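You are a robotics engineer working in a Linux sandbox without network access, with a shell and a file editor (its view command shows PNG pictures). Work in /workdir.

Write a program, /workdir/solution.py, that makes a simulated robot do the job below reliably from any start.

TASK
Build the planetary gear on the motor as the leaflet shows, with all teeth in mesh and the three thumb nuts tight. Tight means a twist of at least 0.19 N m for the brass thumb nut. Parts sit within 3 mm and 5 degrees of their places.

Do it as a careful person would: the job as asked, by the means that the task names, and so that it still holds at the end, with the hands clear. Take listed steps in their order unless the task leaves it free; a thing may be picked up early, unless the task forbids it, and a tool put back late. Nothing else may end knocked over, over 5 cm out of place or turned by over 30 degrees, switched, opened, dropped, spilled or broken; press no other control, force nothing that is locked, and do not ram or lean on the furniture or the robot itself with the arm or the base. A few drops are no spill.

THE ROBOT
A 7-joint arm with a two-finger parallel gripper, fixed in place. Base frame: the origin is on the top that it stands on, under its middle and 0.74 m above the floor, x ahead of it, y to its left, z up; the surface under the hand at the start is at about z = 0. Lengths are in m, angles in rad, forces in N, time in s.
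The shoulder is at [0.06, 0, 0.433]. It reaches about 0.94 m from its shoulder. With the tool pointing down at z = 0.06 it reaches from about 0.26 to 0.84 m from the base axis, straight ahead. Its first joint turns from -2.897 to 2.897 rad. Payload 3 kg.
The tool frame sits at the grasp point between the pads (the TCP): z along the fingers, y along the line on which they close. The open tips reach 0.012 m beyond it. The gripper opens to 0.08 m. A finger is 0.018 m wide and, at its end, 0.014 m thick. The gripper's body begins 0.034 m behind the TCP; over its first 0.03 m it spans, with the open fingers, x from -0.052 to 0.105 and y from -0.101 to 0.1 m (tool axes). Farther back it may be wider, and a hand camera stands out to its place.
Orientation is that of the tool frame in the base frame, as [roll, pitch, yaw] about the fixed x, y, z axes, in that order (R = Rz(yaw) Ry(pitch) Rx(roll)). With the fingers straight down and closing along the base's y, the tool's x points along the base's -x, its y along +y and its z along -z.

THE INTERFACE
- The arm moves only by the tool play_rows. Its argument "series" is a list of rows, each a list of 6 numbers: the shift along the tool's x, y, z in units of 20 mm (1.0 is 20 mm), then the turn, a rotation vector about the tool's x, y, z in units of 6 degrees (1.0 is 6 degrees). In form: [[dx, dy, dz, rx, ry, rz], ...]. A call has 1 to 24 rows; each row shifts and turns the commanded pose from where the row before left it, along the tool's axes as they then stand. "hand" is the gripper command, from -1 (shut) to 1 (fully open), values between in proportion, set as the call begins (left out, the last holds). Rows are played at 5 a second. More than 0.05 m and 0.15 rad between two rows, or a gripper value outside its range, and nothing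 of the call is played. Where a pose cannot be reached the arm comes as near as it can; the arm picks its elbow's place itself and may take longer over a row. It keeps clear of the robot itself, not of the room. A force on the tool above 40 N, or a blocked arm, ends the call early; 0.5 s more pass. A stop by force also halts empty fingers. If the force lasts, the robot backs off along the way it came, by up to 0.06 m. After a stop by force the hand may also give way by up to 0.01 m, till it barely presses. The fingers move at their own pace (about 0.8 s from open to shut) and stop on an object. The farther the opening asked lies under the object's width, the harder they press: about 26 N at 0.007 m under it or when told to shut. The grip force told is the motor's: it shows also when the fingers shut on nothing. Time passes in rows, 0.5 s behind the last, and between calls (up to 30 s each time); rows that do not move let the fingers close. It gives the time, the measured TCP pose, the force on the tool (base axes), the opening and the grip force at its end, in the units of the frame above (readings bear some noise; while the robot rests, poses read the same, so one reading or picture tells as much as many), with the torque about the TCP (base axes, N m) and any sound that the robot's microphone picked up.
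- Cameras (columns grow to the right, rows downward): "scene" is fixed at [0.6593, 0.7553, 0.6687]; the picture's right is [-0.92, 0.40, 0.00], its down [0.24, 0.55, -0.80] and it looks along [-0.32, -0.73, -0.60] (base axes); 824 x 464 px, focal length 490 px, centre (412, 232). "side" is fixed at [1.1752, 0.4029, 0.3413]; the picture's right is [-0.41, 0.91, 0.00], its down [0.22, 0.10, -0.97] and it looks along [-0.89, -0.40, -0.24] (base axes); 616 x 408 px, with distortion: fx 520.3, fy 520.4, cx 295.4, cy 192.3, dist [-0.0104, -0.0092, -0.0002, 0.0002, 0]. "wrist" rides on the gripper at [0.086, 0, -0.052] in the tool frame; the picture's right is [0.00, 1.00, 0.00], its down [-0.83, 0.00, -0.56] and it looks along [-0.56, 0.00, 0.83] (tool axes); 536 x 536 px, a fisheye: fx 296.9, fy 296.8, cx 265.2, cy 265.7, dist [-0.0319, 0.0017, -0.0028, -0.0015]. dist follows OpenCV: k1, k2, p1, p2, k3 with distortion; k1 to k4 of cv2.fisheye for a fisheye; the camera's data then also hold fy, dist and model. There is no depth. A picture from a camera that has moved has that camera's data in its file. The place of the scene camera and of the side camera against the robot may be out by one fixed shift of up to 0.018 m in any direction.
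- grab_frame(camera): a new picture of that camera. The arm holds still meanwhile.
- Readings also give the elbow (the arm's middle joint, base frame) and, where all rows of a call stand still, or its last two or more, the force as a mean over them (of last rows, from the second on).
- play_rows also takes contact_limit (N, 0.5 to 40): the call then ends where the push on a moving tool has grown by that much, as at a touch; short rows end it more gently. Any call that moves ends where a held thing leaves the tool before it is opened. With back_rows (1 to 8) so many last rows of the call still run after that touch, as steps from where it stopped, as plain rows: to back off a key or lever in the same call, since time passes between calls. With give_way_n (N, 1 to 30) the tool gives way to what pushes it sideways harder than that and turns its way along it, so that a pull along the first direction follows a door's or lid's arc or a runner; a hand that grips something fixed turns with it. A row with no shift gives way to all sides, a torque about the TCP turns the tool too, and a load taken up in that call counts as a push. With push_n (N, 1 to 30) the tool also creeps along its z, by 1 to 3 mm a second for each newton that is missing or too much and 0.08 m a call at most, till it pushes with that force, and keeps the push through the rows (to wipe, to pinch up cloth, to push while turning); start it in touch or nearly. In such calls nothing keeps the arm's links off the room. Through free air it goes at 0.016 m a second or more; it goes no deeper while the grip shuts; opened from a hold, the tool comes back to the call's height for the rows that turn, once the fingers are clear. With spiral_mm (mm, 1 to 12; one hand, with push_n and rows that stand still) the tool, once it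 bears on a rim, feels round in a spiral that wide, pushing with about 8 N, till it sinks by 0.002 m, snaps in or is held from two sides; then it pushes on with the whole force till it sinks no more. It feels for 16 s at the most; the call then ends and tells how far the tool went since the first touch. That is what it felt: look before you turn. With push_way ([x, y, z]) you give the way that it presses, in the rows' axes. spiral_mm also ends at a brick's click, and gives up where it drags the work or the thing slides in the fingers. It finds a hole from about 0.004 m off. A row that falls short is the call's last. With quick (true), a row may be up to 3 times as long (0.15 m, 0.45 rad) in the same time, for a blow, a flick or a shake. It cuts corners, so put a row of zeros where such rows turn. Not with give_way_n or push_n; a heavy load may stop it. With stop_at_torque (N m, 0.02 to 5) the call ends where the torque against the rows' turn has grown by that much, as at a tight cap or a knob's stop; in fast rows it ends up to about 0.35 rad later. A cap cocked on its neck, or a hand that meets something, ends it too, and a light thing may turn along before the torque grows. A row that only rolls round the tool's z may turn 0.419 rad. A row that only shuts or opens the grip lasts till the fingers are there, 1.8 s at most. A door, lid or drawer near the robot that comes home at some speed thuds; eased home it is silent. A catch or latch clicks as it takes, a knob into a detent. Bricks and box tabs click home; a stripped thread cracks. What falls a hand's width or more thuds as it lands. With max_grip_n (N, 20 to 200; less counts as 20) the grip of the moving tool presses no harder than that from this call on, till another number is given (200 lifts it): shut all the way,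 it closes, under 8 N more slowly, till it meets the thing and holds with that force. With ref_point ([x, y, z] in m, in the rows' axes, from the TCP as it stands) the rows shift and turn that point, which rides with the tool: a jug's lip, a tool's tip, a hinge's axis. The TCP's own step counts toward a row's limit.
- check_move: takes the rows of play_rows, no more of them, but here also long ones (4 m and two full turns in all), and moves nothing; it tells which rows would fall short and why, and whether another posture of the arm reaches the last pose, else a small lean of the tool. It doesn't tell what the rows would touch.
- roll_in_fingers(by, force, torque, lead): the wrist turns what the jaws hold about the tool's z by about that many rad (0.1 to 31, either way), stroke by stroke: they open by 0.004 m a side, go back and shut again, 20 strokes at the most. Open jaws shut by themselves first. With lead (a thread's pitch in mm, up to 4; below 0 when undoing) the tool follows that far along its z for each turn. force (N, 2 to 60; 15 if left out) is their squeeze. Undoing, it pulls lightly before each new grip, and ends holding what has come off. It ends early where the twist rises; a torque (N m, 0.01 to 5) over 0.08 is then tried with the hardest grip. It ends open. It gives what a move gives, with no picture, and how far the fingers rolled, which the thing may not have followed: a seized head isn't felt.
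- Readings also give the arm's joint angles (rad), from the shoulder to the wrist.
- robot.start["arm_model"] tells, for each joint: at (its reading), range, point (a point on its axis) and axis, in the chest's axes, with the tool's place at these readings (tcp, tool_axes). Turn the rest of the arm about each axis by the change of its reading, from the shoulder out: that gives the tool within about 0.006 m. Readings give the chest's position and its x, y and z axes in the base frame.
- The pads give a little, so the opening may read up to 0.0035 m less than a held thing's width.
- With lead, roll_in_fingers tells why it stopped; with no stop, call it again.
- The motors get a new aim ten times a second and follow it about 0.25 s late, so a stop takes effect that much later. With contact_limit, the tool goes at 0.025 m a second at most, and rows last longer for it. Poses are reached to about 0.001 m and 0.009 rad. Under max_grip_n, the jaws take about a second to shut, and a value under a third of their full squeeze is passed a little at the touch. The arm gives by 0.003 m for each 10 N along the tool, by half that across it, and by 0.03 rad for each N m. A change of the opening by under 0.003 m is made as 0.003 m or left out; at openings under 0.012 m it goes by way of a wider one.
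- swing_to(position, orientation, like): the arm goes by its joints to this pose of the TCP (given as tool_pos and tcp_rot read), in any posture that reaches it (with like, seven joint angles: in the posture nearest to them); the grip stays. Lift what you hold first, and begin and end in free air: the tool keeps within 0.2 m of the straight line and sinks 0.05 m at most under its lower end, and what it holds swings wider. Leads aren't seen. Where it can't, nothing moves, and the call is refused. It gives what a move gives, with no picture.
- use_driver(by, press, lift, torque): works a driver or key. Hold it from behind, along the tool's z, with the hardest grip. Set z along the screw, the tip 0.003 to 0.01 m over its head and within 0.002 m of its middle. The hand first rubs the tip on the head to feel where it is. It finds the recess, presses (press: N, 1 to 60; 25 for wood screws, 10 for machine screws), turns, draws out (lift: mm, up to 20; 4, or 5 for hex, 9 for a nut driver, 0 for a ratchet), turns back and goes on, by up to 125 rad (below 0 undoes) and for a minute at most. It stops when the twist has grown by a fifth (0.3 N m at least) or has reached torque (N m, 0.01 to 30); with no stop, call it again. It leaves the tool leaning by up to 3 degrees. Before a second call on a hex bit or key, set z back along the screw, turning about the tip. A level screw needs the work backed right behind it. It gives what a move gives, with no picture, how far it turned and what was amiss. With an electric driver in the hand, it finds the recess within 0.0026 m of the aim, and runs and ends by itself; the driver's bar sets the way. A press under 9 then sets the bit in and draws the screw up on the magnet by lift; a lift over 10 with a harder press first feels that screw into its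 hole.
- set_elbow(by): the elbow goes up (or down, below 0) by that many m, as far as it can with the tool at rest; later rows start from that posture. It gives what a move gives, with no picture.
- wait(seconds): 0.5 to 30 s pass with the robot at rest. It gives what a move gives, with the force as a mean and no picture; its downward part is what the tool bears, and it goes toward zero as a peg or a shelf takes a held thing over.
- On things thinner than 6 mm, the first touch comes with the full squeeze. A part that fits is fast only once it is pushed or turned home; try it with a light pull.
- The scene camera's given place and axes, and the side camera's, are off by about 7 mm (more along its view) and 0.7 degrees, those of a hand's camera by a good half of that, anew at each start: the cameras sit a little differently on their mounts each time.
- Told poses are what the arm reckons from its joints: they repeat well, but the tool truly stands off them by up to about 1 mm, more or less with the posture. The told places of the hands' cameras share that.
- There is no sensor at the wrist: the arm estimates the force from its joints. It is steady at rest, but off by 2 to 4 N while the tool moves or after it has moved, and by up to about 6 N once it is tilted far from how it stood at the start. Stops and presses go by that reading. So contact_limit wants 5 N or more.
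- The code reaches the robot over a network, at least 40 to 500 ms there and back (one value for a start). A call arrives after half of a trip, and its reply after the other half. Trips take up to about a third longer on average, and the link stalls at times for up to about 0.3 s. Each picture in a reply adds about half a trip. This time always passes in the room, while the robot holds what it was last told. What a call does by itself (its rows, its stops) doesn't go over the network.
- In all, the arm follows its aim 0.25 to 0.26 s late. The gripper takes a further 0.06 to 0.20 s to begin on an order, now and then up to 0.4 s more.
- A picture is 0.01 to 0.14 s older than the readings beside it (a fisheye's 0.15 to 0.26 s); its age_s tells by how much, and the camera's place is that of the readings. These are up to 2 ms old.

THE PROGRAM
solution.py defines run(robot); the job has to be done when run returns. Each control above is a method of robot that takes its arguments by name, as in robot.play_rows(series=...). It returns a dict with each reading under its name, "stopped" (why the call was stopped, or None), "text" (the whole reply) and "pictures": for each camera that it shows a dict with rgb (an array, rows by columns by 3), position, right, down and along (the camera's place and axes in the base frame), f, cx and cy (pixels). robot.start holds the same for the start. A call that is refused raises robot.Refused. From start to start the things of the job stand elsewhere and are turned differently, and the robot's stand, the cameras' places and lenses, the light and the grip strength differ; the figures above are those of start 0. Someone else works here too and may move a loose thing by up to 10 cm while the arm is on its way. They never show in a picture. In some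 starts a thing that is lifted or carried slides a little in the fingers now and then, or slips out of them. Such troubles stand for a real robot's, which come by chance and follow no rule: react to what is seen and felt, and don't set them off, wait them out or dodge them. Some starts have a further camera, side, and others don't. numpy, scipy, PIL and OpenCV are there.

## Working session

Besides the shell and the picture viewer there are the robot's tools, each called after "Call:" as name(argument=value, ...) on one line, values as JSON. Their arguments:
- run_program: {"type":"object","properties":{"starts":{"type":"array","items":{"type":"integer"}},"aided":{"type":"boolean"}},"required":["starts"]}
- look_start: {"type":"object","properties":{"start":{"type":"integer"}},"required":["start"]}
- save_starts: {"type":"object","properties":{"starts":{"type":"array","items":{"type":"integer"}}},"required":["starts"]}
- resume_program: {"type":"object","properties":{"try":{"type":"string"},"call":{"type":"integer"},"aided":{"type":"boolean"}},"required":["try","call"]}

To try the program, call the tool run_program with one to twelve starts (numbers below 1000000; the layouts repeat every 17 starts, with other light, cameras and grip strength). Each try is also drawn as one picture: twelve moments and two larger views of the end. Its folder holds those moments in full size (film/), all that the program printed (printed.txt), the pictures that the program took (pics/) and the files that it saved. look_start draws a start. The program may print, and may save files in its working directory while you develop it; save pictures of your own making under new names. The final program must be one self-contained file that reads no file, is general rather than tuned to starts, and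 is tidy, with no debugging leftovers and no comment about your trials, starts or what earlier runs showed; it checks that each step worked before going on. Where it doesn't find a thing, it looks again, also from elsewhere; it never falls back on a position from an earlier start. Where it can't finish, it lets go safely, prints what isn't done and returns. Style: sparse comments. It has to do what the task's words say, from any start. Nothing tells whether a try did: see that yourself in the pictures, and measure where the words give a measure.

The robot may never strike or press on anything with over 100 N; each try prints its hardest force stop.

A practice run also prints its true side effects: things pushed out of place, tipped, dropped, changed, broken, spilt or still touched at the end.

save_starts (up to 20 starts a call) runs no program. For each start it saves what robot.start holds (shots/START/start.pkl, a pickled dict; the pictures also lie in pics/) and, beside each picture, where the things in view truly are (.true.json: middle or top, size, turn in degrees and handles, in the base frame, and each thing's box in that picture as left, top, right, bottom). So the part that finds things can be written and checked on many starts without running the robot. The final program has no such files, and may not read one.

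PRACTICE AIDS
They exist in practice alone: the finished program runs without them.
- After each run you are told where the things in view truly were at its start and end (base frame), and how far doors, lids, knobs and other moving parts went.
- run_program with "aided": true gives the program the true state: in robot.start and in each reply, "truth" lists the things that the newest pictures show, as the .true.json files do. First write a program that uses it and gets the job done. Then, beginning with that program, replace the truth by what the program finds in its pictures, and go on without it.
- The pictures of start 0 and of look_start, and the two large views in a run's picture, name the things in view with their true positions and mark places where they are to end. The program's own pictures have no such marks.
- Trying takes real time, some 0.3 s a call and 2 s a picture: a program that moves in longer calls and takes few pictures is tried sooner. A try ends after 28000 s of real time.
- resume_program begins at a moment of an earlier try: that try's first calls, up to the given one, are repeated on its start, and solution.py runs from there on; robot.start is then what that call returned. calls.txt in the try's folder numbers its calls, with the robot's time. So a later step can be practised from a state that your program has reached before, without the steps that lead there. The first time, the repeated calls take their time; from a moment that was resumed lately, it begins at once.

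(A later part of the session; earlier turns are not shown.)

```bash
cd /workdir; cat src/i_job.py
```

```text
SEAT = dict(bush=DECK, sun=DECK, planet=DECK, ring=DECK, retainer=DECK + 0.019, nut=DECK + 0.029)
ENTRY = dict(bush=PIN_TOP, sun=0.0885, planet=0.091, ring=0.090, retainer=PIN_TOP, nut=PIN_TOP)
TWISTS = dict(sun=[4, -4, 8, -8], planet=[2, -2, 4, -4, 7, -7, 10, -10], ring=[0.6, -0.6, 1.2, -1.2, 2, -2, 3, -3],
              retainer=[0.7, -0.7, 1.5, -1.5])
ABOVE = 0.124
PITCH = 0.001
TIGHT = 0.19


class Hands(Bench):
    """Takes parts from the top and sets them down."""

    def choose_grip(self, part, fits):
        """The best grip that is clear on the top; fits tells whether a grip can also set the part in its place."""
        plan, width = self.plan, GRIP_WIDTH[part.kind]
        ways = sorted(itertools.product(LEANS, plan.twists(part.p)), key=lambda way: (abs(way[1]), abs(way[0])))
        for part.slack, (lean, twist) in itertools.product(SLACKS, ways):
            options = []
            for grip in grips(part.kind, lean):
                final = grip.final and fits(grip)
                for yaw in like_yaws(part.kind, part.yaw):
                    pose = grip.pose(part.p, yaw)
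                    gap, side = plan.room_for(pose, width + PLAY, skip=part), heading(pose[1][:, 0])
                    key = lean, twist, round(side / 0.6)
                    if gap >= 0 and key not in part.failed:
                        cost = 0.05 * abs(wrap(side - heading(self.arm.R[:, 0]))) - 30 * min(gap, 0.015) - final
                        options.append((cost, key, final, grip, yaw, pose))
            for _, key, final, grip, yaw, pose in sorted(options, key=lambda option: option[0]):
                q = plan.reach(pose, width + PLAY, twist=twist, skip=part)
                if q is not None and plan.way_up(pose, q, HOVER[0], width, grip.load(), skip=part):
                    part.failed.add(key)
                    dbg('grip', key, final, part.slack, q)
                    return grip, yaw, q, final
        part.failed.clear()
        return None

    def take(self, part, grip, yaw, q):
        """Grips a part and lifts it a little. Returns whether it is in the fingers."""
        arm, kind, width = self.arm, part.kind, GRIP_WIDTH[part.kind]
        arm.open(width + PLAY)
        way = self.plan.way_up(grip.pose(part.p, yaw), q, HOVER[0], width + PLAY, skip=part)[0]
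        if not self.travel(way[1], q, part):
            return False
        x, share = locate(kind, arm.look(), part.p, HEIGHT[kind], 0.004)
        dbg('before', x, share)
        if share < 0.35:
            return False
        yaw += wrap(x[3] - yaw, PERIOD[kind]) * (kind not in ROUND)
        p, R = grip.pose(x, yaw)
        if not arm.follow([(way[1][0] + p - way[0][0], R), (p, R)], step=0.004, contact_limit=8):
            self.close_on(kind, np.r_[x[:3], yaw, 0, 0], p)
        if arm.held:
            self.room.parts.remove(part)
        arm.go(way[1][0], step=0.01)
        return bool(arm.held)

    def close_on(self, kind, x, p):
        """Shuts the fingers on a part at x and notes how it sits in them, or opens again."""
        arm = self.arm
        arm.shut()
        cam = arm.look()
        x[:2] += arm.R[:2, 1] * ((arm.p - p) @ arm.R[:, 1])
        x, share = fit_part(kind, [cam], x, reaches=(4, 2.5, 1.5))
        dbg('gripped', x, share, arm.width)
        if abs(arm.width - GRIP_WIDTH[kind] + 0.001) < 0.0025 and share > 0.3:
            arm.held = Held(kind, x, cam.tool, arm.width)
        else:
            arm.open(GRIP_WIDTH[kind] + PLAY)

    def check_hold(self):
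        """Measures anew how the part sits in the fingers. Returns whether it is still held well."""
        arm, held = self.arm, self.arm.held
        cam = arm.look()
        x0 = held.pose(cam.tool)
        x, share = fit_part(held.kind, [cam], x0)
        if share < 0.6 or flat(x - x0) > 0.0005:
            slides = np.outer(np.arange(-0.004, 0.0091, 0.0005), [0, 0, -1, 0, 0, 0])
            start = max(x0 + slides, key=lambda x: agreement(held.kind, cam, x))
            x, share = fit_part(held.kind, [cam], start, shift=0.0002, rise=0.002, tilt=0.01, reaches=(4, 2.5, 1.5))
        dbg('in hand', (x - x0) * 1000, share)
        if share < 0.45:
            return False
        arm.held = Held(held.kind, x, cam.tool, held.width)
        return arm.held.p[2] < TIP - 0.003 and flat(x[4:]) < 0.08

    def free_places(self, kind):
        """Bare spots of the top with room all round them, the best first."""
        room = self.room
        P = plane(self.centre, 0.0, 0.4, 0.02)
        green = np.max([in_sight(cam, P) * cam.sample(greenness(cv2.blur(cam.img, (3, 3))), P) for cam in self.overviews], 0)
        bare = cv2.blur(green.astype(np.float32), (9, 9)) > 0.9
        free = np.min([room.motor_gap(P) - 0.06, room.leaflet_gap(P) - 0.1, room.stand_gap(P) - 0.1,
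                       0.14 - abs(flat(P - self.arm.chain.shoulder) - 0.45)]
                      + [flat(P - s.p) - RADIUS[s.kind] - 0.02 for s in room.parts], 0) - RADIUS[kind]
        cost = 0.04 * flat(P - self.centre) + 0.08 * flat(P - self.arm.p) - np.minimum(free, 0.04) + ~bare
        places = []
        for p in P.reshape(-1, 3)[np.argsort(cost.ravel())[:150]]:
            if all(flat(p - other) > 0.035 for other in places):
                places.append(p)
        return places

    def releases(self, suits):
        """Free places for the held part, each with a tool pose that sets it there."""
        arm, held = self.arm, self.arm.held
        for p in self.free_places(held.kind):
            across = wrap(heading(p - arm.chain.shoulder) + TAU / 4 - heading(arm.aim[1][:, 1]), np.pi)
            for yaw in held.pose(arm.aim)[3] + across + np.radians([0, 180, 45, -45, 135, -135, 90, -90]):
                low, R = held.tool(p, 0.0, yaw)
                if self.plan.reach((low, R), arm.width + PLAY, held.load) is not None and (not suits or suits(p, R)):
                    yield p, low, R

    def set_down(self, suits=None):
        """Sets the held part down where it can be taken again; suits tells the better places and tool axes."""
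        arm, kind = self.arm, self.arm.held.kind
        for p, low, R in itertools.chain(self.releases(suits), self.releases(None)):
            if self.travel((low + 0.03 * UP, R)):
                if not arm.go(low + 0.01 * UP, step=0.005, rest=0, contact_limit=8):
                    arm.go(low - 0.001 * UP, step=0.001, contact_limit=6)
                arm.open(arm.width + PLAY)
                arm.go(low + 0.03 * UP, step=0.01)
                self.room.parts.append(Part(kind, p))
                return
        raise Trouble(f'there is no free place for the {kind}')

    def can_tip(self, kind, p, top):
        """Whether a part at p whose top faces this way stands on end, or could be tipped up even if it rolls a little."""
        return abs(top[2]) > 0.7 or all(
            any(self.plan.reach(pose, width + PLAY + 0.01) is not None
                for pose, _, width in tipping_grips(Part(kind, p, heading(top) + a, TAU / 4))) for a in (-0.2, 0.2))

    def tip_up(self, part):
        """Gives a fallen part a quarter turn towards upright, or brings it to where there is room for that."""
        arm, plan, kind = self.arm, self.plan, part.kind
        options = [*tipping_grips(part), *moving_grips(part)]
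        for part.slack, twist, ((p, R), end, width) in itertools.product(SLACKS, plan.twists(part.p), options):
            key = twist, end, round(heading(R[:, 0]) / 0.6)
            q = None if key in part.failed else plan.reach((p, R), width + PLAY, twist=twist, skip=part)
            if q is not None:
                break
        else:
            part.failed.clear()
            return
        part.failed.add(key)
        dbg('tip', kind, round(np.arcsin(R[2, 0]), 2) + 0, end + 0.0, twist, int(width != GRIP_WIDTH[kind]), part.slack, part.p, part.tilt, part.yaw)
        arm.open(width + PLAY)
        way = plan.way_up((p, R), q, HOVER[0], width + PLAY, skip=part)[0]
        if not self.travel(way[1], q, part):
            return
        A = turn(part.tilt * unit(part.yaw + TAU / 4))
        if not arm.follow(way[:1], step=0.004, contact_limit=8):
            arm.shut()
            if abs(arm.width - width + 0.001) < 0.003:
                body, B = drum(kind) @ A.T, down(0) @ turn([0, end, 0])
                body += at(part.p, -body[:, 2].min())
                z = max(lowest(end) + 0.0005, -((body - p) @ R @ B[2]).min())
                arm.held = Held(kind, np.r_[0, 0, HEIGHT[kind], 0, 0, 0], (z * UP - 0.006 * at(B[:, 2], 0), B), arm.width)
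                self.room.parts.remove(part)
            else:
                arm.open(width + PLAY)
        arm.go(way[1][0], step=0.01)
        if arm.held:
            self.set_down(lambda place, axes: self.can_tip(kind, place, axes @ R.T @ A[:, 2]))

    def search(self, kind):
        """The loose part of a kind that has been tried least; if there is none to hope for, the top is searched."""
        spots = [self.centre + r * unit(a) for r in (0.2, 0.4) for a in np.arange(6) * TAU / 6 + 2.6 * r]
        spots = [p for p in spots if self.room.leaflet_gap(p) > 0.02 and 0.2 < flat(p) < 0.9]
        for p in spots + [None]:
            parts = [s for s in self.room.parts if s.kind == kind or kind == 'nut' and s.kind in SMALL]
            part = min(parts, key=lambda s: (s.tries + 2 * (s.kind != kind), flat(s.p - self.centre)), default=None)
            if part and (part.tries != 4 or p is None):
                part.kind = kind
                return part
            if p is not None:
                self.lost = kind
                self.look_round(p)
        raise Trouble(f'no {kind} is to be found')

    def fetch(self, kind, fits):
        """Takes a part of this kind with a grip that fits its place on the motor."""
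        for _ in range(16):
            part = self.search(kind)
            part.tries += 1
            if not self.inspect(part):
                self.room.parts = [s for s in self.room.parts if s is not part]
                self.look_round(part.p)
                for s in self.room.parts:
                    s.tries += part.tries * (flat(s.p - part.p) < 0.018)
            elif part.tilt:
                self.lost = kind
                self.tip_up(part)
            else:
                choice = self.choose_grip(part, fits)
                if choice and self.take(part, *choice[:3]):
                    if choice[3]:
                        return
                    self.set_down()
        raise Trouble(f'no {kind} can be taken')


class Job(Hands):
    """Mounts the parts on the motor."""

    def __init__(self, robot):
        super().__init__(robot)
        self.phase, self.tight = dict(sun=[], planet=[]), False

    def place(self, kind, n):
        """Where the n-th part of a kind belongs, and the turns that it may have there."""
        pin = self.pins[n]
        p = self.centre + PIN_CIRCLE * unit(pin) * (COUNT[kind] == 3)
        if kind == 'sun':
            return p, [pin]
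        if kind == 'planet':
            return p, pin - TAU / 24 - self.phase['sun'][-1] + np.array([np.pi, 0])
        if kind == 'ring':
            return p, self.pins + TAU / 6 + heading(unit(12 * np.array(self.phase['planet'])).sum(0)) / 36
        if kind == 'nut':
            return p, [heading(p - self.arm.chain.shoulder) + TAU * 5 / 8]
        return p, self.pins if kind == 'retainer' else [pin + np.pi, pin]

    def way_in(self, held, p, yaws):
        """The turn for which the hand is clear of the leaflet and within reach over the place, or None."""
        options = []
        for yaw in yaws:
            q = self.plan.reach(held.tool(p, ABOVE, yaw), GRIP_WIDTH[held.kind], held.load)
            if q is not None:
                options.append((abs(q[4]) + 0.1 * len(options), yaw))
        return min(options)[1] if options else None

    def bring(self, p, yaw):
        """Carries the held part over its place; it is turned and checked beside the motor. Returns whether it is there."""
        arm, plan = self.arm, self.plan
        hand, over = (arm.width, arm.held.load), arm.held.tool(p, ABOVE, yaw)
        for side in heading(arm.p - self.centre) + np.radians([0, 30, -30, 60, -60, 90, -90, 135, -135, 180]):
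            beside = arm.held.tool(self.centre + (0.1 + RADIUS[arm.held.kind]) * unit(side), ABOVE, yaw)
            q = plan.reach(beside, *hand)
            if plan.joints_along([beside, over], q) is not None and plan.clear(beside, over, *hand):
                break
        else:
            beside = over
        if not (self.travel(beside) and self.check_hold()):
            return False
        return not arm.follow([arm.held.tool(p, ABOVE, yaw)], step=0.02) and self.arrived()

    def height(self):
        """The height of the held part's underside."""
        return self.arm.held.pose((self.arm.p, self.arm.R))[2] - HEIGHT[self.arm.held.kind]

    def line_up(self, p, z, yaw):
        """Lowers the held part to z in free air, steering out the arm's slack."""
        arm, trim = self.arm, np.zeros(6)
        for level in np.r_[z + 0.007, z + 0.004, z + 0.002, z + 0.001, z]:
            goal = arm.held.tool(p, level, yaw)
            if arm.go(goal[0] + trim[:3], turn(trim[3:]) @ goal[1], step=0.003, rest=0, contact_limit=8):
                return
            trim += 0.6 * np.r_[at(goal[0] - arm.p, 0), rotvec(goal[1] @ arm.R.T)]
        dbg('lined up', (goal[0] - arm.p) * 1000, rotvec(goal[1] @ arm.R.T))

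    def sink(self, z):
        """Lowers the held part to z, or until it is held up. Returns whether it got there."""
        arm = self.arm
        for _ in range(8):
            before = self.height()
            goal = max(z, before - 0.013)
            step = 0.0006 if before > ENTRY[arm.held.kind] - 0.002 else 0.001
            held_up = arm.go(arm.aim[0] - (before - goal) * UP, step=step, rest=0, contact_limit=8) or arm.force[2] > 7
            dbg('sink', round(self.height() * 1000, 1), bool(held_up))
            if arm.force[2] > 7:
                arm.go(at(arm.aim[0], arm.p[2]), rest=0)
            if self.height() < z + 0.0008:
                return True
            if held_up and self.height() > before - 0.0003:
                return False
        return False

    def insert(self, p, yaw):
        """Works the held part down to its seat. Returns whether it got there."""
        arm, kind = self.arm, self.arm.held.kind
        low = SEAT[kind] + 0.0008
        self.line_up(p, ENTRY[kind] + 0.002, yaw)
        for twist in [0, None] + TWISTS.get(kind, []) + [None]:
            dbg('twist', twist)
            if twist is None:
                arm.feel(push_n=8, spiral_mm=1.5)
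            elif twist:
                arm.follow([(arm.aim[0] + 0.0012 * UP, arm.aim[1]),
                            arm.held.tool(p, self.height() + 0.0012, yaw + np.radians(twist))], angle=0.05, rest=0)
            there = self.sink(low)
            if there and kind in SMALL:
                return True
            # A part may have slid in the fingers, and a wide one may have tilted in them.
            held, level = arm.held, self.check_hold()
            if level and self.height() < low + 0.0012:
                return True
            if not level:
                arm.held = held
            if there and not level:
                arm.go(held.tool(p, ENTRY[kind] + 0.012, yaw)[0], step=0.004)
                if not self.check_hold():
                    return False
                self.line_up(p, ENTRY[kind] + 0.002, yaw)
        return False

    def measure(self, kind, p):
        """The pose of a level part at its place, at whatever height it rests; None if there is none."""
        ahead = heading(p - self.arm.chain.shoulder)
        cams = [self.view((at(p, 0.155), down(ahead + a))) for a in np.radians([105, 225, 345])]
        cams = list(filter(None, cams))
        found = [locate(kind, cam, p, z, 0.003)[0] for cam in cams[:2]
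                 for z in np.arange(SEAT[kind], PIN_TOP + 0.001, 0.0015) + HEIGHT[kind]]
        x = max(found, key=lambda x: sum(agreement(kind, cam, x) for cam in cams), default=None)
        if x is None:
            return None
        x, share = fit_part(kind, cams, x, rise=0.002)
        dbg('measured', kind, (x[:3] - at(p, SEAT[kind] + HEIGHT[kind])) * 1000, share)
        return x if share > 0.45 and flat(x[:3] - p) < 0.005 else None

    def judge(self, kind, p):
        """The pose of the part that the fingers have left at this place, or None."""
        arm = self.arm
        arm.go(at(arm.aim[0], max(arm.aim[0][2], 0.145)), step=0.015)
        x, share = locate(kind, arm.look(), p, SEAT[kind] + HEIGHT[kind], 0.002)
        dbg('placed', kind, (x[:2] - p[:2]) * 1000, share)
        return x if share > 0.55 and flat(x[:3] - p) < 0.0011 else self.measure(kind, p)

    def regrip(self, kind, x, yaws):
        """Takes up a part that rests above its seat. Returns whether it is in the fingers."""
        arm = self.arm
        arm.open(GRIP_WIDTH[kind] + 0.008)
        for yaw, grip in itertools.product(yaws, grips(kind, 0)):
            yaw += wrap(x[3] - yaw, PERIOD[kind]) * (kind not in ROUND)
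            p, R = grip.pose(x, yaw)
            p[2] += x[2] - HEIGHT[kind]
            if grip.final and self.travel((at(p, 0.155), R)):
                if not arm.go(p, step=0.004, contact_limit=8):
                    self.close_on(kind, np.r_[x[:3], yaw, 0, 0], p)
                arm.go(p + (ABOVE + HEIGHT[kind] - x[2]) * UP, step=0.004)
                return bool(arm.held)
        return False

    def roll(self, p, yaw, **options):
        """Turns the nut in the fingers and leaves the hand over it. Returns whether the twist rose as asked."""
        arm = self.arm
        rose = arm.roll(**options)
        arm.open(GRIP_WIDTH['nut'] + PLAY)
        arm.go(at(arm.aim[0], 0.14), step=0.01)
        if not self.travel((at(p, 0.14), down(yaw))):
            raise Trouble('the hand does not get back over the nut')
        return rose

    def screw(self, p, yaw):
        """Runs the held nut down its pin. Returns whether it has come near its seat."""
        arm = self.arm
        self.line_up(p, PIN_TOP + 0.002, yaw)
        self.sink(PIN_TOP - 0.002)
        left = PIN_TOP - SEAT['nut']
        for force in (20,) + (GRIP_FORCE,) * 5:
            self.roll(p, yaw, by=min(left / PITCH * TAU + 1, 17), force=force, torque=0.3, lead=PITCH * 1000)
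            cam, top = arm.look(), SEAT['nut'] + HEIGHT['nut']
            x = max((np.r_[at(p, top + z), 0, 0, 0] for z in np.arange(0, 0.008, 0.0005)), key=lambda x: agreement('nut', cam, x))
            x, share = fit_part('nut', [cam], x, shift=0.0003, rise=0.002)
            dbg('nut', x[:3] * 1000, share)
            left = max(x[2] - top, 0.0)
            if share < 0.45 or arm.go(at(p, SEAT['nut'] + GRIP_HEIGHT['nut'] + left), step=0.005, contact_limit=8):
                return False
            if left < 0.0007:
                return True
        return False

    def tighten(self, p, yaw):
        """Turns the nut on with the hardest grip. Returns whether it holds the twist that makes it tight."""
        arm, p, stalls = self.arm, at(p, SEAT['nut'] + GRIP_HEIGHT['nut']), 0
        for _ in range(30):
            arm.go(p, down(yaw + 0.8), step=0.01)
            arm.shut()
            widths, strokes = [], np.interp(arm.grip, (21, 32), (11, 4))
            for a in (0.4, 0.0, -0.4, -0.8):
                arm.go(p, down(yaw + a), angle=0.41 if stalls % 3 == 2 else 0.07, rest=0)
                widths.append(arm.width)
            # Once the nut stands, the pads ride over its corners.
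            stalls = stalls + 1 if np.ptp(widths) > 0.00015 else max(stalls - 1, 0)
            dbg('stroke', np.array(widths) * 1000, stalls)
            arm.open(GRIP_WIDTH['nut'] + PLAY)
            if stalls >= strokes:
                arm.go(p, down(yaw))
                if self.roll(p, yaw, by=2.0, force=GRIP_FORCE, torque=TIGHT + 0.01):
                    return True
        return False

    def read_phases(self):
        """Notes how the teeth of the mounted gears stand."""
        cam = self.view((at(self.centre, 0.15), down(heading(self.centre - self.arm.chain.shoulder) + TAU * 5 / 8)))
        for kind, phases in self.phase.items():
            for n in range(len(phases) if cam else 0):
                x, share = locate(kind, cam, self.place(kind, n)[0], DECK + HEIGHT[kind], 0.002)
                if share > 0.5:
                    phases[n] = wrap(x[3] - self.pins[n] - (kind == 'planet') * TAU / 24, TAU / 12)
        dbg('phases', self.phase)

    def fit_in(self, kind, p, yaws):
        """Brings the held part to its seat and lets go, or sets it down again. Returns whether it is on the motor."""
        arm = self.arm
        yaw = self.way_in(arm.held, p, yaws)
        if yaw is not None and self.bring(p, yaw):
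            if kind == 'nut':
                self.tight = self.screw(p, yaw) and self.tighten(p, yaw)
                return True
            if self.insert(p, yaw):
                arm.open(arm.width + 0.008)
                return True
            arm.go(at(arm.aim[0], arm.held.tool(p, ABOVE, yaw)[0][2]), step=0.005)
        self.set_down()
        return False

    def mount(self, kind, n):
        """Mounts the n-th part of a kind."""
        arm, x = self.arm, None

        def fits(grip):
            return self.way_in(Held(kind, np.r_[0, 0, HEIGHT[kind], 0, 0, 0], grip.pose((0, 0), 0)), p, yaws) is not None

        self.tight, self.lost = False, self.lost if self.lost == kind else None
        for _ in range(8):
            if kind in ('planet', 'ring') and x is None:
                self.read_phases()
            p, yaws = self.place(kind, n)
            try:
                if x is None:
                    self.fetch(kind, fits)
                elif not self.regrip(kind, x, yaws):
                    x = self.measure(kind, p)
                    continue
                x = self.judge(kind, p) if self.fit_in(kind, p, yaws) else None
            except Slipped as slip:
                dbg('slipped', slip.args[0])
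                self.lost = kind
                arm.go(at(arm.p, max(arm.p[2] + 0.03, 0.145 * (flat(arm.p - self.centre) < 0.1))), step=0.01)
                self.look_round(at(slip.args[0], 0.0))
                x = self.measure(kind, p) if flat(slip.args[0][:3] - p) < 0.02 else None
            if x is not None and x[2] < SEAT[kind] + HEIGHT[kind] + 0.0018:
                if kind in self.phase:
                    self.phase[kind].append(0.0)
                if kind == 'nut' and not self.tight:
                    raise Trouble('the nut does not get tight')
                return
        raise Trouble(f'the {kind} does not go on')

    def leave(self):
        """Sets down what the fingers hold and takes the hand clear."""
        arm = self.arm
        if self.plan is None:
            return
        with contextlib.suppress(Trouble, Slipped):
            if arm.held:
                self.set_down()
        with contextlib.suppress(Trouble, Slipped):
            if arm.held:
                arm.go(at(arm.aim[0], 0.0), step=0.004, contact_limit=6)
                arm.open(arm.width + PLAY)
        if not self.rise(HOVER[1], arm.width):
            arm.go(arm.aim[0] + 0.05 * UP, step=0.01)


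def run(robot):
    job = Job(robot)
    to_do = [(kind, n) for kind in COUNT for n in range(COUNT[kind])]
    for step in [None] + to_do:
        try:
            dbg('=====', *(step or ()))
            job.mount(*step) if step else job.survey()
            to_do = [other for other in to_do if other != step]
        except (Trouble, robot.Refused) as trouble:
            print(f'Trouble: {trouble}.')
            if not step or step[0] != 'nut' or job.arm.held:
                break
    job.leave()
    if to_do:
        print('Not done:', ', '.join(f'{kind} {n + 1}' for kind, n in to_do))
```

```bash
cd /workdir; cat src/a_geom.py src/b_colour.py src/d_arm.py src/e_room.py
```

```text
"""Builds the planetary gear on the motor: bushes, sun, planets, ring, retainer, thumb nuts."""
import contextlib
import copy
import itertools

import cv2
import numpy as np
from scipy.optimize import minimize
from scipy.spatial.transform import Rotation

TAU = 2 * np.pi
UP = np.array([0.0, 0.0, 1.0])
CAMERA_PLACE = np.array([0.0864, 0.0, -0.0523])
CAMERA_AXES = np.array([[0, 1, 0], [-0.82658, 0, -0.56282], [-0.56282, 0, 0.82658]]).T


def turn(v):
    return Rotation.from_rotvec(v).as_matrix()


def rotvec(R):
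    return Rotation.from_matrix(R).as_rotvec()


def unit(a):
    a = np.asarray(a, float)
    return np.stack([np.cos(a), np.sin(a), 0 * a], -1)


def heading(v):
    return np.arctan2(v[..., 1], v[..., 0])


def wrap(a, period=TAU):
    return (a + period / 2) % period - period / 2


def flat(v):
    return np.linalg.norm(np.asarray(v)[..., :2], axis=-1)


def at(p, z):
    return np.array([p[0], p[1], z])


def ramp(v, a, b):
    return np.clip((v - a) / (b - a), 0, 1)


def down(yaw):
    """Fingers straight down, with the camera's side of the hand towards yaw."""
    c, s = np.cos(yaw), np.sin(yaw)
    return np.array([[c, s, 0], [s, -c, 0], [0, 0, -1.0]])


class Cam:
    def __init__(self, pic):
        self.rgb = pic['rgb']
        self.p = np.array(pic['position'], float)
        u, _, v = np.linalg.svd(np.array([pic['right'], pic['down'], pic['along']], float).T)
        self.R = u @ v
        self.f = np.array([pic['f'], pic.get('fy', pic['f'])])
        self.c = np.array([pic['cx'], pic['cy']])
        self.fisheye = pic.get('model') == 'fisheye'
        self.k = np.array(pic.get('dist', [0] * 5), float)
        self.tool = None

    def prepare(self, top):
        gain = np.ones(3) if top is None else np.array([85, 105, 93]) / top
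        self.img = np.minimum(self.rgb * gain, 255 * gain.min()).astype(np.float32)
        self.chroma = self.img @ np.float32([-0.7, 1, -0.3])

    def mounted(self, mount, shift=0.0):
        """This wrist picture with the camera's true seat on the hand: a shift and a turn in its own axes."""
        p, R = self.tool
        cam = copy.copy(self)
        cam.p = p + R @ (CAMERA_PLACE + CAMERA_AXES @ mount[:3]) + shift
        cam.R = R @ CAMERA_AXES @ turn(mount[3:])
        return cam

    def proj(self, P):
        Q = (np.asarray(P, float) - self.p) @ self.R
        k = self.k
        if self.fisheye:
            r = flat(Q) + 1e-12
            t = np.arctan2(r, Q[..., 2])
            t2 = np.minimum(t * t, 2.0)
            gain = t * (1 + t2 * (k[0] + t2 * (k[1] + t2 * (k[2] + t2 * k[3])))) / r
        else:
            z = np.maximum(Q[..., 2], 1e-3)
            r2 = np.minimum((flat(Q) / z) ** 2, 1.5)
            gain = (1 + r2 * (k[0] + r2 * (k[1] + r2 * k[4]))) / z
        return Q[..., :2] * gain[..., None] * self.f + self.c

    def sample(self, image, P, outside=0, how=cv2.INTER_LINEAR):
        uv = np.clip(self.proj(P), -99, 9999).astype(np.float32)
        return cv2.remap(image, uv[..., 0], uv[..., 1], how, borderValue=outside)


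def hoops(radius, heights, n=20):
    return np.vstack([radius * unit(np.arange(n) * TAU / n) + z * UP for z in heights])


def plane(centre, z, half, res):
    """Points of a level square, as a picture with x to the right and y upward."""
    a = np.arange(-int(half / res), int(half / res) + 1) * res
    x, y = np.meshgrid(centre[0] + a, centre[1] - a)
    return np.stack([x, y, np.full_like(x, z)], -1)


# Colours are judged against the green top, which every camera sees.
def tints(image):
    f = np.log(np.maximum(image, 0) + 4)
    return f[..., 0] - f[..., 1], f[..., 2] - f[..., 1], f.mean(-1)


def top_colour(rgb):
    f = cv2.GaussianBlur(rgb.astype(np.float32), (0, 0), 1.5)[::3, ::3]
    a, b, _ = tints(f)
    green = (abs(0.4 * a + 0.6 * b + 0.16) < 0.05) & (abs(a - b) < 0.35) & (f[..., 1] > 40)
    return (np.median(f[green], axis=0), green.mean()) if green.any() else (None, 0.0)


def greenness(image):
    a, b, _ = tints(image)
    return ramp(np.hypot(a + 0.2, b + 0.115), 0.15, 0.07)


def greyness(image):
    a, b, _ = tints(image)
    return (1 - greenness(image)) * ramp(abs(a - b), 0.3, 0.15)


GRIP_FORCE = 38
SHORT = 'out of reach'
TWIST, TWISTED = 1.7, (0, 2.2, -2.2)


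class Trouble(Exception):
    """The job cannot go on."""


class Slipped(Exception):
    """The part has left the fingers."""


def between(a, b, t):
    return a[0] + (b[0] - a[0]) * t, a[1] @ turn(rotvec(a[1].T @ b[1]) * t)


def apart(a, b):
    return np.linalg.norm(b[0] - a[0]), np.linalg.norm(rotvec(a[1].T @ b[1]))


def twisted(q):
    return abs(q[4]) > TWIST


def steps(a, b, step, angle):
    n = int(max(1, *np.ceil(np.divide(apart(a, b), (step, angle)))))
    return [between(a, b, (k + 1) / n) for k in range(n)]


class Chain:
    """The arm's kinematics."""

    def __init__(self, start):
        model, chest = start['arm_model'], np.array(start['chest position'])
        self.zero = np.array(model['at'])
        self.low, self.high = np.array(model['range']).T + [[0.05], [-0.05]]
        self.low[6] += 0.2
        self.high[6] -= 0.2
        self.points = np.array(model['point']) + chest
        self.axes = np.array(model['axis']) / np.linalg.norm(model['axis'], axis=1)[:, None]
        self.skew = np.array([np.cross(np.eye(3), a) for a in self.axes])
        self.tcp = np.array(model['tcp']) + chest
        self.tool = Rotation.from_matrix(np.array(model['tool_axes']).T).as_matrix()
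        self.shoulder = self.points[0]

    def pose(self, q):
        d = (q - self.zero)[:, None, None]
        steps = np.eye(3) + np.sin(d) * self.skew + (1 - np.cos(d)) * (self.skew @ self.skew)
        R, t, points, axes = np.eye(3), np.zeros(3), [], []
        for S, p, a in zip(steps, self.points, self.axes):
            points.append(R @ p + t)
            axes.append(R @ a)
            R, t = R @ S, t + R @ (p - S @ p)
        return R @ self.tcp + t, R @ self.tool, np.array(points), np.array(axes)

    def joints(self, p, R, twist=0.0):
        """Joint angles for a pose, elbow up, or None. With a twist the wrist is turned over, to reach near the base."""
        azimuth, reach = heading(p - self.shoulder), flat(p - self.shoulder)
        bend = np.interp(reach, (0.25, 0.5, 0.8), (2.9, 2.3, 1.0))
        roll = wrap(azimuth + TAU * 3 / 8 - heading(R[:, 1]) - twist) - TAU / 8
        return self.near(p, R, np.array([azimuth + 0.15 * twist, 0.6, 0, bend, twist, np.pi - 0.6 - bend, roll]))

    def near(self, p, R, q):
        """Joint angles for a pose in the posture of q, or None."""
        over = twisted(q)
        q = np.clip(q, self.low, self.high)
        for _ in range(30):
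            now, B, points, axes = self.pose(q)
            error = np.r_[p - now, 0.3 * rotvec(R @ B.T)]
            if np.linalg.norm(error) < 2e-4:
                return q if over == twisted(q) and abs(q[2]) < 1 else None
            ease = np.array([1, 1, 0.3 * over, 1, 1, 1, 1])
            for _ in range(2):
                J = np.r_[np.cross(axes, now - points).T, 0.3 * axes.T] * ease
                step = ease * (J.T @ np.linalg.solve(J @ J.T + 1e-5 * np.eye(6), error))
                stuck = (q <= self.low) & (step < 0) | (q >= self.high) & (step > 0)
                if not (over and stuck.any()):
                    break
                ease = ease * ~stuck
            q = np.clip(q + step * min(1, 0.4 / (abs(step).max() + 1e-9)), self.low, self.high)
        return None


class Arm:
    """Moves to poses in the base frame; aim is the commanded pose, p and R the measured one."""

    def __init__(self, robot):
        self.robot = robot
        self.chain = Chain(robot.start)
        self.held = self.top = None
        self.mount = np.zeros(6)
        self.read(robot.start)
        self.aim = self.p, self.R

    def read(self, reply):
        self.p = np.array(reply['tool_pos'])
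        self.R = Rotation.from_euler('xyz', reply['tcp_rot']).as_matrix()
        self.q = np.array(reply['joint angles'])
        self.width, self.grip = reply['gripper_width'], reply['gripper_force']
        self.force = np.array(reply['ft_force'])
        stopped = reply.get('stopped') or next((key for key in reply if key.startswith(SHORT)), None)
        if stopped:
            self.aim = self.p, self.R
        if self.held and self.width < self.held.width - 0.004:
            held, self.held = self.held, None
            raise Slipped(held.pose((self.p, self.R)))
        return stopped

    def posture(self):
        """The joints for the aim, without the drift of the elbow; or None."""
        return self.q if twisted(self.q) else self.chain.joints(*self.aim)

    def follow(self, poses, step=0.04, angle=0.14, rest=1, width=None, **options):
        """Straight lines through the poses. Returns why the arm stopped early, or None."""
        way = [self.aim]
        for pose in poses:
            way += steps(way[-1], pose, step, angle)
        way += way[-1:] * rest
        if width is not None:
            options['hand'] = float(np.clip(width / 0.04 - 1, -1, 1))
        for i in range(0, len(way) - 1, 24):
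            leg = way[i:i + 25]
            rows = [np.r_[a[1].T @ (b[0] - a[0]) / 0.02, rotvec(a[1].T @ b[1]) / np.radians(6)].tolist()
                    for a, b in zip(leg, leg[1:])]
            self.aim = leg[-1]
            stopped = self.read(self.robot.play_rows(series=rows, **options))
            if stopped and "row's line" in stopped:
                line = [between(a, b, t) for a, b in zip(leg, leg[1:]) for t in np.linspace(0, 1, 9)]
                self.aim = min(line, key=lambda pose: np.linalg.norm(pose[0] - self.p))
            if stopped:
                return stopped
        return None

    def go(self, p, R=None, **options):
        return self.follow([(np.array(p, float), self.aim[1] if R is None else R)], **options)

    def glide(self, q):
        """Follows the arc that the tool takes when the joints go evenly to q."""
        return self.follow([self.chain.pose(k)[:2] for k in np.linspace(self.q, q, 8)[1:]], step=0.025, rest=0)

    def feel(self, **options):
        """Presses on along the tool, feeling round for the hole."""
        self.follow([], rest=2, **options)
        self.aim = self.p, self.R

    def shut(self):
        self.follow([], rest=3, width=0.0, max_grip_n=GRIP_FORCE)

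    def open(self, width):
        self.held = None
        for _ in range(4):
            self.follow([], rest=3, width=width)
            if abs(self.width - width) < 0.0032:
                return
        raise Trouble('the fingers do not open')

    def roll(self, **options):
        """Turns what the fingers hold, stroke by stroke. Returns whether the twist rose to the torque asked for."""
        self.held = None
        stopped = self.read(self.robot.roll_in_fingers(**options))
        self.aim = self.p, self.R
        return 'twist' in (stopped or '')

    def swing(self, p, R, q):
        orientation = Rotation.from_matrix(R).as_euler('xyz').tolist()
        try:
            reply = self.robot.swing_to(position=p.tolist(), orientation=orientation, like=q.tolist())
        except self.robot.Refused as refusal:
            return str(refusal) or 'refused'
        self.aim = p, R
        return self.read(reply)

    def look(self):
        cam = Cam(self.robot.grab_frame(camera='wrist')['pictures']['wrist'])
        top, share = top_colour(cam.rgb)
        if self.top is None or share > 0.3:
            self.top = top
        cam.prepare(self.top)
        cam.tool, cam.width = (self.p, cam.R @ CAMERA_AXES.T), self.width
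        return cam.mounted(self.mount)


HEIGHT = dict(bush=0.019, sun=0.018, planet=0.018, ring=0.018, retainer=0.010, nut=0.014, collar=0.004)
RADIUS = dict(bush=0.006, sun=0.0173, planet=0.0173, ring=0.056, retainer=0.056, nut=0.0125, collar=0.0075)
COUNT = dict(bush=3, sun=1, planet=3, ring=1, retainer=1, nut=3)
SMALL = ('bush', 'sun', 'planet', 'nut')
ROUND = ('bush', 'nut', 'collar')
STAND = np.array([-0.21, -0.135, 0.06]), np.array([0.14, 0.21, 0.10])
LEAFLET_HALF, LEAFLET_TOP, LEAFLET_LEAN = 0.21, 0.265, 0.468


class Part:
    def __init__(self, kind, p, yaw=None, tilt=0.0, weight=1.0):
        self.kind, self.p, self.yaw, self.tilt, self.weight = kind, at(p, 0.0), yaw, tilt, weight
        self.slack, self.tries, self.failed = 0.0, 0, set()


def box_gap(P, low, high):
    out = np.maximum(low - P, P - high)
    return np.linalg.norm(np.maximum(out, 0), axis=-1) + np.minimum(out.max(-1), 0)


def drum_gap(P, centre, radius, top):
    a, b = flat(P - centre) - radius, P[..., 2] - top
    return np.hypot(np.maximum(a, 0), np.maximum(b, 0)) + np.minimum(np.maximum(a, b), 0)


def spot_leaflet(cams, around):
    """The middle of the leaflet's lower edge and the way it leans, with a score."""
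    res = 0.004
    P = plane(around, 0.0, 0.7, res)
    paper, green, views = np.zeros((3,) + P.shape[:2], np.float32)
    for cam in cams:
        soft = cv2.GaussianBlur(cam.img, (0, 0), 1.0)
        seen = in_sight(cam, P)
        paper += seen * cam.sample(greyness(soft) * ramp(soft.mean(2), 90, 130), P)
        green += seen * cam.sample(greenness(soft), P)
        views += seen
    both = np.dstack([paper, green]) / np.maximum(views, 1)[..., None]
    n, span = len(P) // 2, int(2 * LEAFLET_HALF / res)
    best = (-1.0, None, 0.0)
    for back in np.radians(np.arange(0, 360, 1.5)):
        M = cv2.getRotationMatrix2D((n, n), -np.degrees(back), 1)
        turned = cv2.warpAffine(both, M, both.shape[:2])
        edge = np.roll(turned[..., 0], -1, 1) * np.roll(turned[..., 1], 1, 1)
        score = 2 * cv2.blur(edge, (1, span)) - 1.5 * cv2.blur(edge, (1, span * 3 // 2))
        _, value, _, (j, i) = cv2.minMaxLoc(score[n - 70:n + 71, n + 20:n + 100])
        if value > best[0]:
            best = (value, at(around, 0) + res * ((j + 18) * unit(back) + (70 - i) * unit(back + TAU / 4)), back)
    return best


class Room:
    """What stands on the top, and how far points are from it."""

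    def __init__(self, motor, motor_yaw, leaflet, leaflet_back):
        self.motor, self.motor_axes = motor, turn(motor_yaw * UP)
        self.leaflet, self.leaflet_axes = leaflet, turn(leaflet_back * UP)
        self.parts = []

    def leaflet_gap(self, P):
        Q = (P - self.leaflet) @ self.leaflet_axes
        front = Q[..., 2] * np.sin(LEAFLET_LEAN) - Q[..., 0] * np.cos(LEAFLET_LEAN)
        sheet = np.maximum(np.maximum(front, abs(Q[..., 1]) - LEAFLET_HALF - 0.01), Q[..., 2] - LEAFLET_TOP)
        return np.minimum(sheet, 0.2 - Q[..., 0])

    def motor_gap(self, P):
        base = box_gap((P - self.motor) @ self.motor_axes, np.array([-BASE, -BASE, -1]), np.array([BASE, BASE, 0.01]))
        return np.minimum.reduce([base, drum_gap(P, self.motor, 0.06, 0.101), drum_gap(P, self.motor, 0.043, 0.117)])

    def stand_gap(self, P):
        return np.minimum(box_gap(P, *STAND), drum_gap(P, np.array([-0.035, 0.035, 0]), 0.125, 0.1))

    def hides(self, cam, P):
        """Whether the motor, the leaflet or the robot's stand lies before or at these points."""
        hidden = np.zeros(P.shape[:-1], bool)
        for z in (0.0, 0.02, 0.045, 0.07, 0.1):
            Q = P + (cam.p - P) * (np.maximum(z - P[..., 2], 0) / (cam.p[2] - P[..., 2]))[..., None]
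            hidden |= (self.motor_gap(Q) < 0.002) | (self.leaflet_gap(Q) < 0.004) | (self.stand_gap(Q) < 0.004)
        return hidden


def kind_of(pixels, width, length, hollow):
    a, b, light = (np.median(v) for v in tints(pixels))
    if b - a > 0.25:
        return 'retainer' if 0.075 < width < 0.115 and length < 0.135 else None
    if width > 0.095:
        return 'ring' if hollow and length < 0.15 and light < np.log(100) and abs(a - b) < 0.25 else None
    if width > 0.044 or length > width + 0.036 or length < 0.009:
        return None
    if a > 0.33:
        return 'sun' if width > 0.026 and b < -0.2 else None
    if a - b > 0.2 or light > np.log(150) and width < 0.029:
        return 'bush' if width < 0.0205 else 'nut' if width < 0.034 else None
    return 'planet' if width > 0.028 and np.percentile(pixels.mean(1), 80) > 95 else None


def spot_parts(cam, room, around, half, lost=None):
    """The loose parts in one picture: patches amid the green, told apart by size and colour.
    A small part of the lost kind may lie on its side, and is then hard to tell."""
    res = 0.002 if half > 0.2 else 0.001
    P = plane(around, 0.009, half, res)
    coarse = P[1::3, 1::3]
    seen = in_sight(cam, coarse) & ~room.hides(cam, coarse) & (flat(coarse - cam.p) < 1.9 * cam.p[2])
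    seen = cv2.resize(seen.astype(np.uint8), P.shape[:2], interpolation=cv2.INTER_NEAREST) > 0
    image = cam.sample(cv2.GaussianBlur(cam.img, (0, 0), 0.7), P)
    a, b, _ = tints(image)
    green = greenness(image)
    other = seen & (green < 0.4)
    parts = []
    for mask in (other, other & (a - b > 0.2), other & (a - b < 0.2)):
        count, labels, boxes, _ = cv2.connectedComponentsWithStats(mask.astype(np.uint8))
        for k in range(1, count):
            left, top, wide, high, area = boxes[k]
            if area * res ** 2 < 7e-5 or max(wide, high) * res > 0.16:
                continue
            i, j = np.nonzero(labels[top:top + high, left:left + wide] == k)
            i, j = i + top, j + left
            hull = cv2.convexHull(np.c_[j, i].astype(np.int32))
            width, length = sorted((np.array(cv2.minAreaRect(hull)[1]) + 0.5) * res)
            m = cv2.moments(hull)
            middle = np.array([m['m10'], m['m01']]) / max(m['m00'], 1e-9)
            spokes = hull[:, 0] - middle
            rim = np.int32(middle + spokes * (1 + 0.006 / res / (flat(spokes)[:, None] + 1e-6)) + 0.5)
            if m['m00'] < 1 or rim.min() < 0 or rim.max() >= len(P):
                continue
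            kind = kind_of(image[i, j], width, length, area < 0.7 * m['m00'])
            amid = (green * seen)[rim[:, 1], rim[:, 0]].mean()
            p = P[0, 0] + res * np.array([middle[0], -middle[1], 0])
            weight = amid ** 3 / np.linalg.norm(cam.p - p) ** 2
            if lost in SMALL and kind in (None, 'bush', 'nut') and width > 0.01 and length < 0.06 and weight > 7:
                kind = lost
            if kind and amid > 0.55 and all(flat(p - s.p) > RADIUS[s.kind] or s.kind == 'ring' != kind for s in parts):
                parts.append(Part(kind, p, weight=weight))
    return parts


def gone(cam, room, part):
    """Whether the picture shows bare top where a part was."""
    radius = dict(ring=0.051, retainer=0.008).get(part.kind, 0.6 * RADIUS[part.kind])
    P = (part.p + HEIGHT[part.kind] / 2 * UP + radius * unit(np.arange(16) * TAU / 16))[None]
    if not in_sight(cam, P).all() or room.hides(cam, P).any() or flat(cam.p - part.p) > 1.5 * cam.p[2]:
        return False
    return greenness(cam.sample(cv2.GaussianBlur(cam.img, (0, 0), 0.7), P)).mean() > 0.9


def merged(sightings):
    """One part for each place where several pictures agree, the best supported first."""
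    groups = []
    for part in sorted(sightings, key=lambda s: -s.weight):
        group = next((g for g in groups if flat(g[0].p - part.p) < 0.018), None)
        groups.append([part]) if group is None else group.append(part)
    parts = []
    for group in groups:
        kind = max(COUNT, key=lambda k: sum(s.weight for s in group if s.kind == k))
        weights = np.array([s.weight * (s.kind == kind) for s in group])
        parts.append(Part(kind, weights @ [s.p for s in group] / weights.sum(), weight=weights.sum()))
    return sorted(parts, key=lambda s: -s.weight)
```

```bash
cd /workdir; cat dev/e8.py dev/t13.py dev/util.py dev/final.sh dev/build.sh dev/ed.py dev/rec.py; ls runs | tail -40
```

```text
def run(robot):
    job = Job(robot); job.survey(); arm, room = job.arm, job.room
    rng = np.random.default_rng(int(abs(arm.mount).sum() * 1e7))
    for n, kind in enumerate(('bush', 'nut', 'planet', 'bush', 'nut', 'sun')):
        try:
            dbg('=====', kind, n); job.lost = None
            for s in room.parts: s.tries = 0
            job.fetch(kind, lambda grip: True)
            for _ in range(300):
                p = job.centre + rng.uniform(0.115, 0.2) * unit(rng.uniform(0, TAU))
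                pose = at(p, rng.uniform(0.05, 0.13)), down(rng.uniform(0, TAU)) @ turn([0, rng.choice([-0.58, 0.85]), 0])
                if (room.motor_gap(p) > 0.025 and room.leaflet_gap(p) > 0.04 and room.stand_gap(p) > 0.04 and all(flat(p - s.p) > RADIUS[s.kind] + 0.02 for s in room.parts)
                        and job.plan.reach(pose, arm.width + PLAY, arm.held.load) is not None and job.travel(pose)):
                    break
            arm.open(arm.width + PLAY)
            dbg('slipped', p[:2])
            for s in room.parts: s.tries = 4
            job.lost = kind; job.look_round(p)
            job.fetch(kind, lambda grip: True)
            dbg('FETCHED', job.check_hold(), sum(s.tries < 4 and s.kind == kind for s in room.parts))
            job.set_down()
        except (Slipped, Trouble) as e:
            dbg('slipped', repr(e)); arm.go(at(arm.p, arm.p[2] + 0.03)); job.look_round(at(arm.p, 0))
    job.leave()
from util import *
g=globals(); dbg=lambda *a: print(*a); src(g)
room,plan,pins=room_of(g,'32_264'); p=np.array([0.314,-0.101,0]); ims=[]
cams=[W(g,'32_264',k) for k in (316,320,324)]
P=plane(p,0.009,0.05,0.0005)
for cam in cams:
    im=cam.sample(cv2.GaussianBlur(cam.img,(0,0),0.7),P); m=(greenness(im)<0.4)&in_sight(cam,P)&~room.hides(cam,P)
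    a,b,_=tints(im); ims+=[im*1.4,np.dstack([m,m&(a-b>0.2),0*m])*255]
save('/tmp/m.png',grid(ims,6)); print(on_side('bush',cams,room,p))
import sys,pickle,json,glob,numpy as np,cv2
np.set_printoptions(precision=4,suppress=True,linewidth=200)
def grid(ims,n):
    ims=list(ims)
    while len(ims)%n: ims.append(np.zeros_like(ims[0]))
    return np.vstack([np.hstack(ims[i:i+n]) for i in range(0,len(ims),n)])
def save(f,im):
    im=np.clip(im,0,255).astype(np.uint8); cv2.imwrite(f,im[:,:,::-1] if im.ndim==3 else im)
def start(s): return pickle.load(open(f'/workdir/shots/{s}/start.pkl','rb'))
def truth(s):
    seen={}
    for f in glob.glob(f'/workdir/shots/{s}/pics/*.true.json'):
        for x in json.load(open(f))['things']: seen[(x['name'],tuple(x['centre']))]=x
    return list(seen.values())
def src(g,*names):
    for n in names or sorted(f.split('/')[-1] for f in glob.glob('/workdir/src/*.py')):
        f=glob.glob(f'/workdir/src/{n}*')[0]; exec(compile(open(f).read(),f,'exec'),g)
def label(im,t):
    im=np.ascontiguousarray(np.clip(im,0,255).astype(np.uint8)); cv2.putText(im,str(t),(4,16),0,0.5,(255,255,0),1); return im
def pic(f):
    d=pickle.load(open(f,'rb'))
    for v in d['pictures'].values(): v['rgb']=cv2.imdecode(v['rgb'],1)
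    return d
def wrist(g,f,mount=np.zeros(6),top=None):
    d=pic(f); cam=g['Cam'](d['pictures']['wrist']); t,share=g['top_colour'](cam.rgb); cam.prepare(t if top is None else top); cam.told=cam.p
    cam.tool=(np.array(d['arm']['tool_pos']),cam.R@g['CAMERA_AXES'].T); cam.width=d['arm']['gripper_width']; cam.d=d
    return cam.mounted(mount)
def rundir(n): return glob.glob(f'/workdir/runs/{int(n):03d}_*')[0]
def pics(n,who=''): return [f for f in sorted(glob.glob(rundir(n)+'/p0*.pkl')) if who in pickle.load(open(f,'rb'))['who']]
def rundir(n):
    n=str(n); a,_,b=n.partition('_'); return glob.glob(f'/workdir/runs/{int(a):03d}_start{b or "*"}')[0]
def pics(n,who=''): return [f for f in sorted(glob.glob(rundir(n)+'/p0*.pkl')) if who in pickle.load(open(f,'rb'))['who']]
KIND={'brass bush':'bush','brass thumb nut':'nut','sun gear':'sun','planet gear':'planet','ring gear':'ring','retainer':'retainer','leaflet':'leaflet'}
def layout(s):
    T=[]
    for t in truth(s%17)+truth(s%17+17):
        if not any(KIND[t['name']]==k and np.linalg.norm(np.array(t['centre'][:2])-p[:2])<0.006 for k,p,_ in T): T.append((KIND[t['name']],np.array(t['centre']),np.radians(t['yaw'])))
    return T
def mount_of(n):
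    import re
    l=[l for l in open(rundir(n)+'/log.txt') if l.startswith('   # close')][0]
    return np.array(re.findall(r'\[([^\]]*)\]',l)[-1].split(),float)
def W(g,n,k): return wrist(g,f'{rundir(n)}/p{k:04d}.pkl',mount_of(n))
def draw(g,cam,kind,x,box=None,s=2,gain=1.0,foot=False):
    im=cv2.resize(np.clip(cam.rgb*gain,0,255).astype(np.uint8),None,fx=s,fy=s,interpolation=cv2.INTER_CUBIC)
    _,P,T,_,seen=g['part_edges'](kind,cam,x,foot); seen=seen&g['in_sight'](cam,P); uv=(cam.proj(P)+0.5)*s-0.5
    for u,v in uv[seen]: cv2.circle(im,(int(round(u)),int(round(v))),0,(0,255,0),1)
    if box is None:
        c=uv[seen].mean(0).astype(int); h=int(150*s/2); box=(max(c[0]-h,0),max(c[1]-h,0),2*h,2*h)
    return im[box[1]:box[1]+box[3],box[0]:box[0]+box[2]]
def room_of(g,n):
    import re
    L=open(rundir(n)+'/log.txt').read().split('\n'); num=lambda l:[float(x) for x in re.findall(r'-?\d+\.\d*(?:e-?\d+)?',l)]
    h=num([l for l in L if l.startswith('   # high')][0]); c=num([l for l in L if l.startswith('   # close')][0])
    room=g['Room'](np.array(c[:3]),h[3],np.array(h[6:9]),h[9]); ch=g['Chain'](pickle.load(open(rundir(n)+'/start.pkl','rb')))
    return room,g['Planner'](ch,room),np.radians(c[4:7])
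#!/bin/bash
cd /workdir; cat src/*.py | grep -v '^ *dbg(' > solution.py; python3 -m py_compile solution.py && wc -l solution.py; grep -c dbg solution.py; python3 dev/names.py
#!/bin/bash
# build.sh [extra.py]: the sources, an optional experiment, and the recorder
cd /workdir; cat src/*.py $1 dev/rec.py > solution.py; python3 -m py_compile solution.py && wc -l solution.py
def sub(f,a,b):
    f='/workdir/src/'+[x for x in __import__('os').listdir('/workdir/src') if x.startswith(f)][0]
    s=open(f).read(); assert s.count(a)==1,(f,a,s.count(a)); open(f,'w').write(s.replace(a,b))
def cut(f,a,b,new):
    f='/workdir/src/'+[x for x in __import__('os').listdir('/workdir/src') if x.startswith(f)][0]
    s=open(f).read(); assert s.count(a)==1,(f,a,s.count(a)); i=s.index(a); j=s.index(b,i) if b else len(s); open(f,'w').write(s[:i]+new+s[j:])


import pickle as _pk, traceback as _tb
class _Rec:
    def __init__(s, robot):
        s._r = robot; s.start = robot.start; s.Refused = robot.Refused; s.n = 0; s.last = robot.start; s.log = open('log.txt', 'w'); s.tag = ''
        _pk.dump({k: v for k, v in robot.start.items()}, open('start.pkl', 'wb'))
    def __getattr__(s, name):
        f = getattr(s._r, name)
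        def call(**kw):
            s.n += 1
            who = '>'.join(x.name for x in _tb.extract_stack()[:-1] if x.filename.endswith('solution.py') and x.name not in ('run', '_main', 'follow', 'go', '<module>'))
            try: d = f(**kw)
            except Exception as e:
                s.log.write(f'{s.n} {name} {who} REFUSED {e}\n'); s.log.flush(); raise
            if name == 'grab_frame':
                pics = {k: dict(v, rgb=cv2.imencode('.png', v['rgb'])[1]) for k, v in d['pictures'].items()}
                _pk.dump({'pictures': pics, 'arm': {k: v for k, v in s.last.items() if k != 'pictures'}, 'truth': d.get('truth'), 'who': who}, open(f'p{s.n:04d}.pkl', 'wb'))
                s.log.write(f'{s.n} PIC {who}\n')
            elif name == 'check_move':
                s.log.write(f'{s.n} check {who} {d["text"][:200]!r}\n')
            else:
                s.last = d
                o = {k: v for k, v in kw.items() if k not in ('series', 'position', 'orientation', 'like')}
                extra = {k: v for k, v in d.items() if k not in ('t', 'tool_pos', 'tcp_rot', 'ft_force', 'torque', 'gripper_width', 'gripper_force', 'joint angles', 'elbow', 'chest position', 'chest axes', 'pictures', 'stopped', 'text', 'truth', 'mean force', 'stops so far') and not k.startswith(('joints allow', 'stopped in'))}
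                s.log.write(f"{s.n} t{d['t']} {name[:5]} {who} n{len(kw.get('series', []))} {o} p{(np.array(d['tool_pos']) * 1000).round(1).tolist()} r{d['tcp_rot']} F{d.get('mean force', d['ft_force'])} T{d['torque']} w{d['gripper_width']} g{d['gripper_force']} {(d['stopped'] or '')[:110]} {extra or ''}\n")
            s.log.flush()
            return d
        return call
_main = run
def run(robot):
    global REC
    np.set_printoptions(precision=4, suppress=True, linewidth=200)
    REC = _Rec(robot)
    try: _main(REC)
    except Exception as e:
        REC.log.write('   # EXC ' + _tb.format_exc().replace('\n', '\n   #   ') + '\n'); REC.log.flush(); print('EXC', repr(e))
def dbg(*a):
    REC.log.write('   # ' + ' '.join(str(x) for x in a) + '\n'); REC.log.flush()
027_start237
028_start238
028_start239
028_start240
028_start241
028_start242
028_start245
028_start246
028_start247
028_start248
028_start250
028_start251
028_start252
029_start1003
029_start1004
029_start1005
029_start1006
029_start1007
029_start1008
029_start1009
029_start1010
029_start1011
029_start1012
029_start1013
029_start1014
030_start1003
031_start255
031_start258
031_start259
031_start262
031_start264
031_start267
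031_start269
031_start270
032_start255
032_start259
032_start262
032_start264
032_start267
032_start270
```

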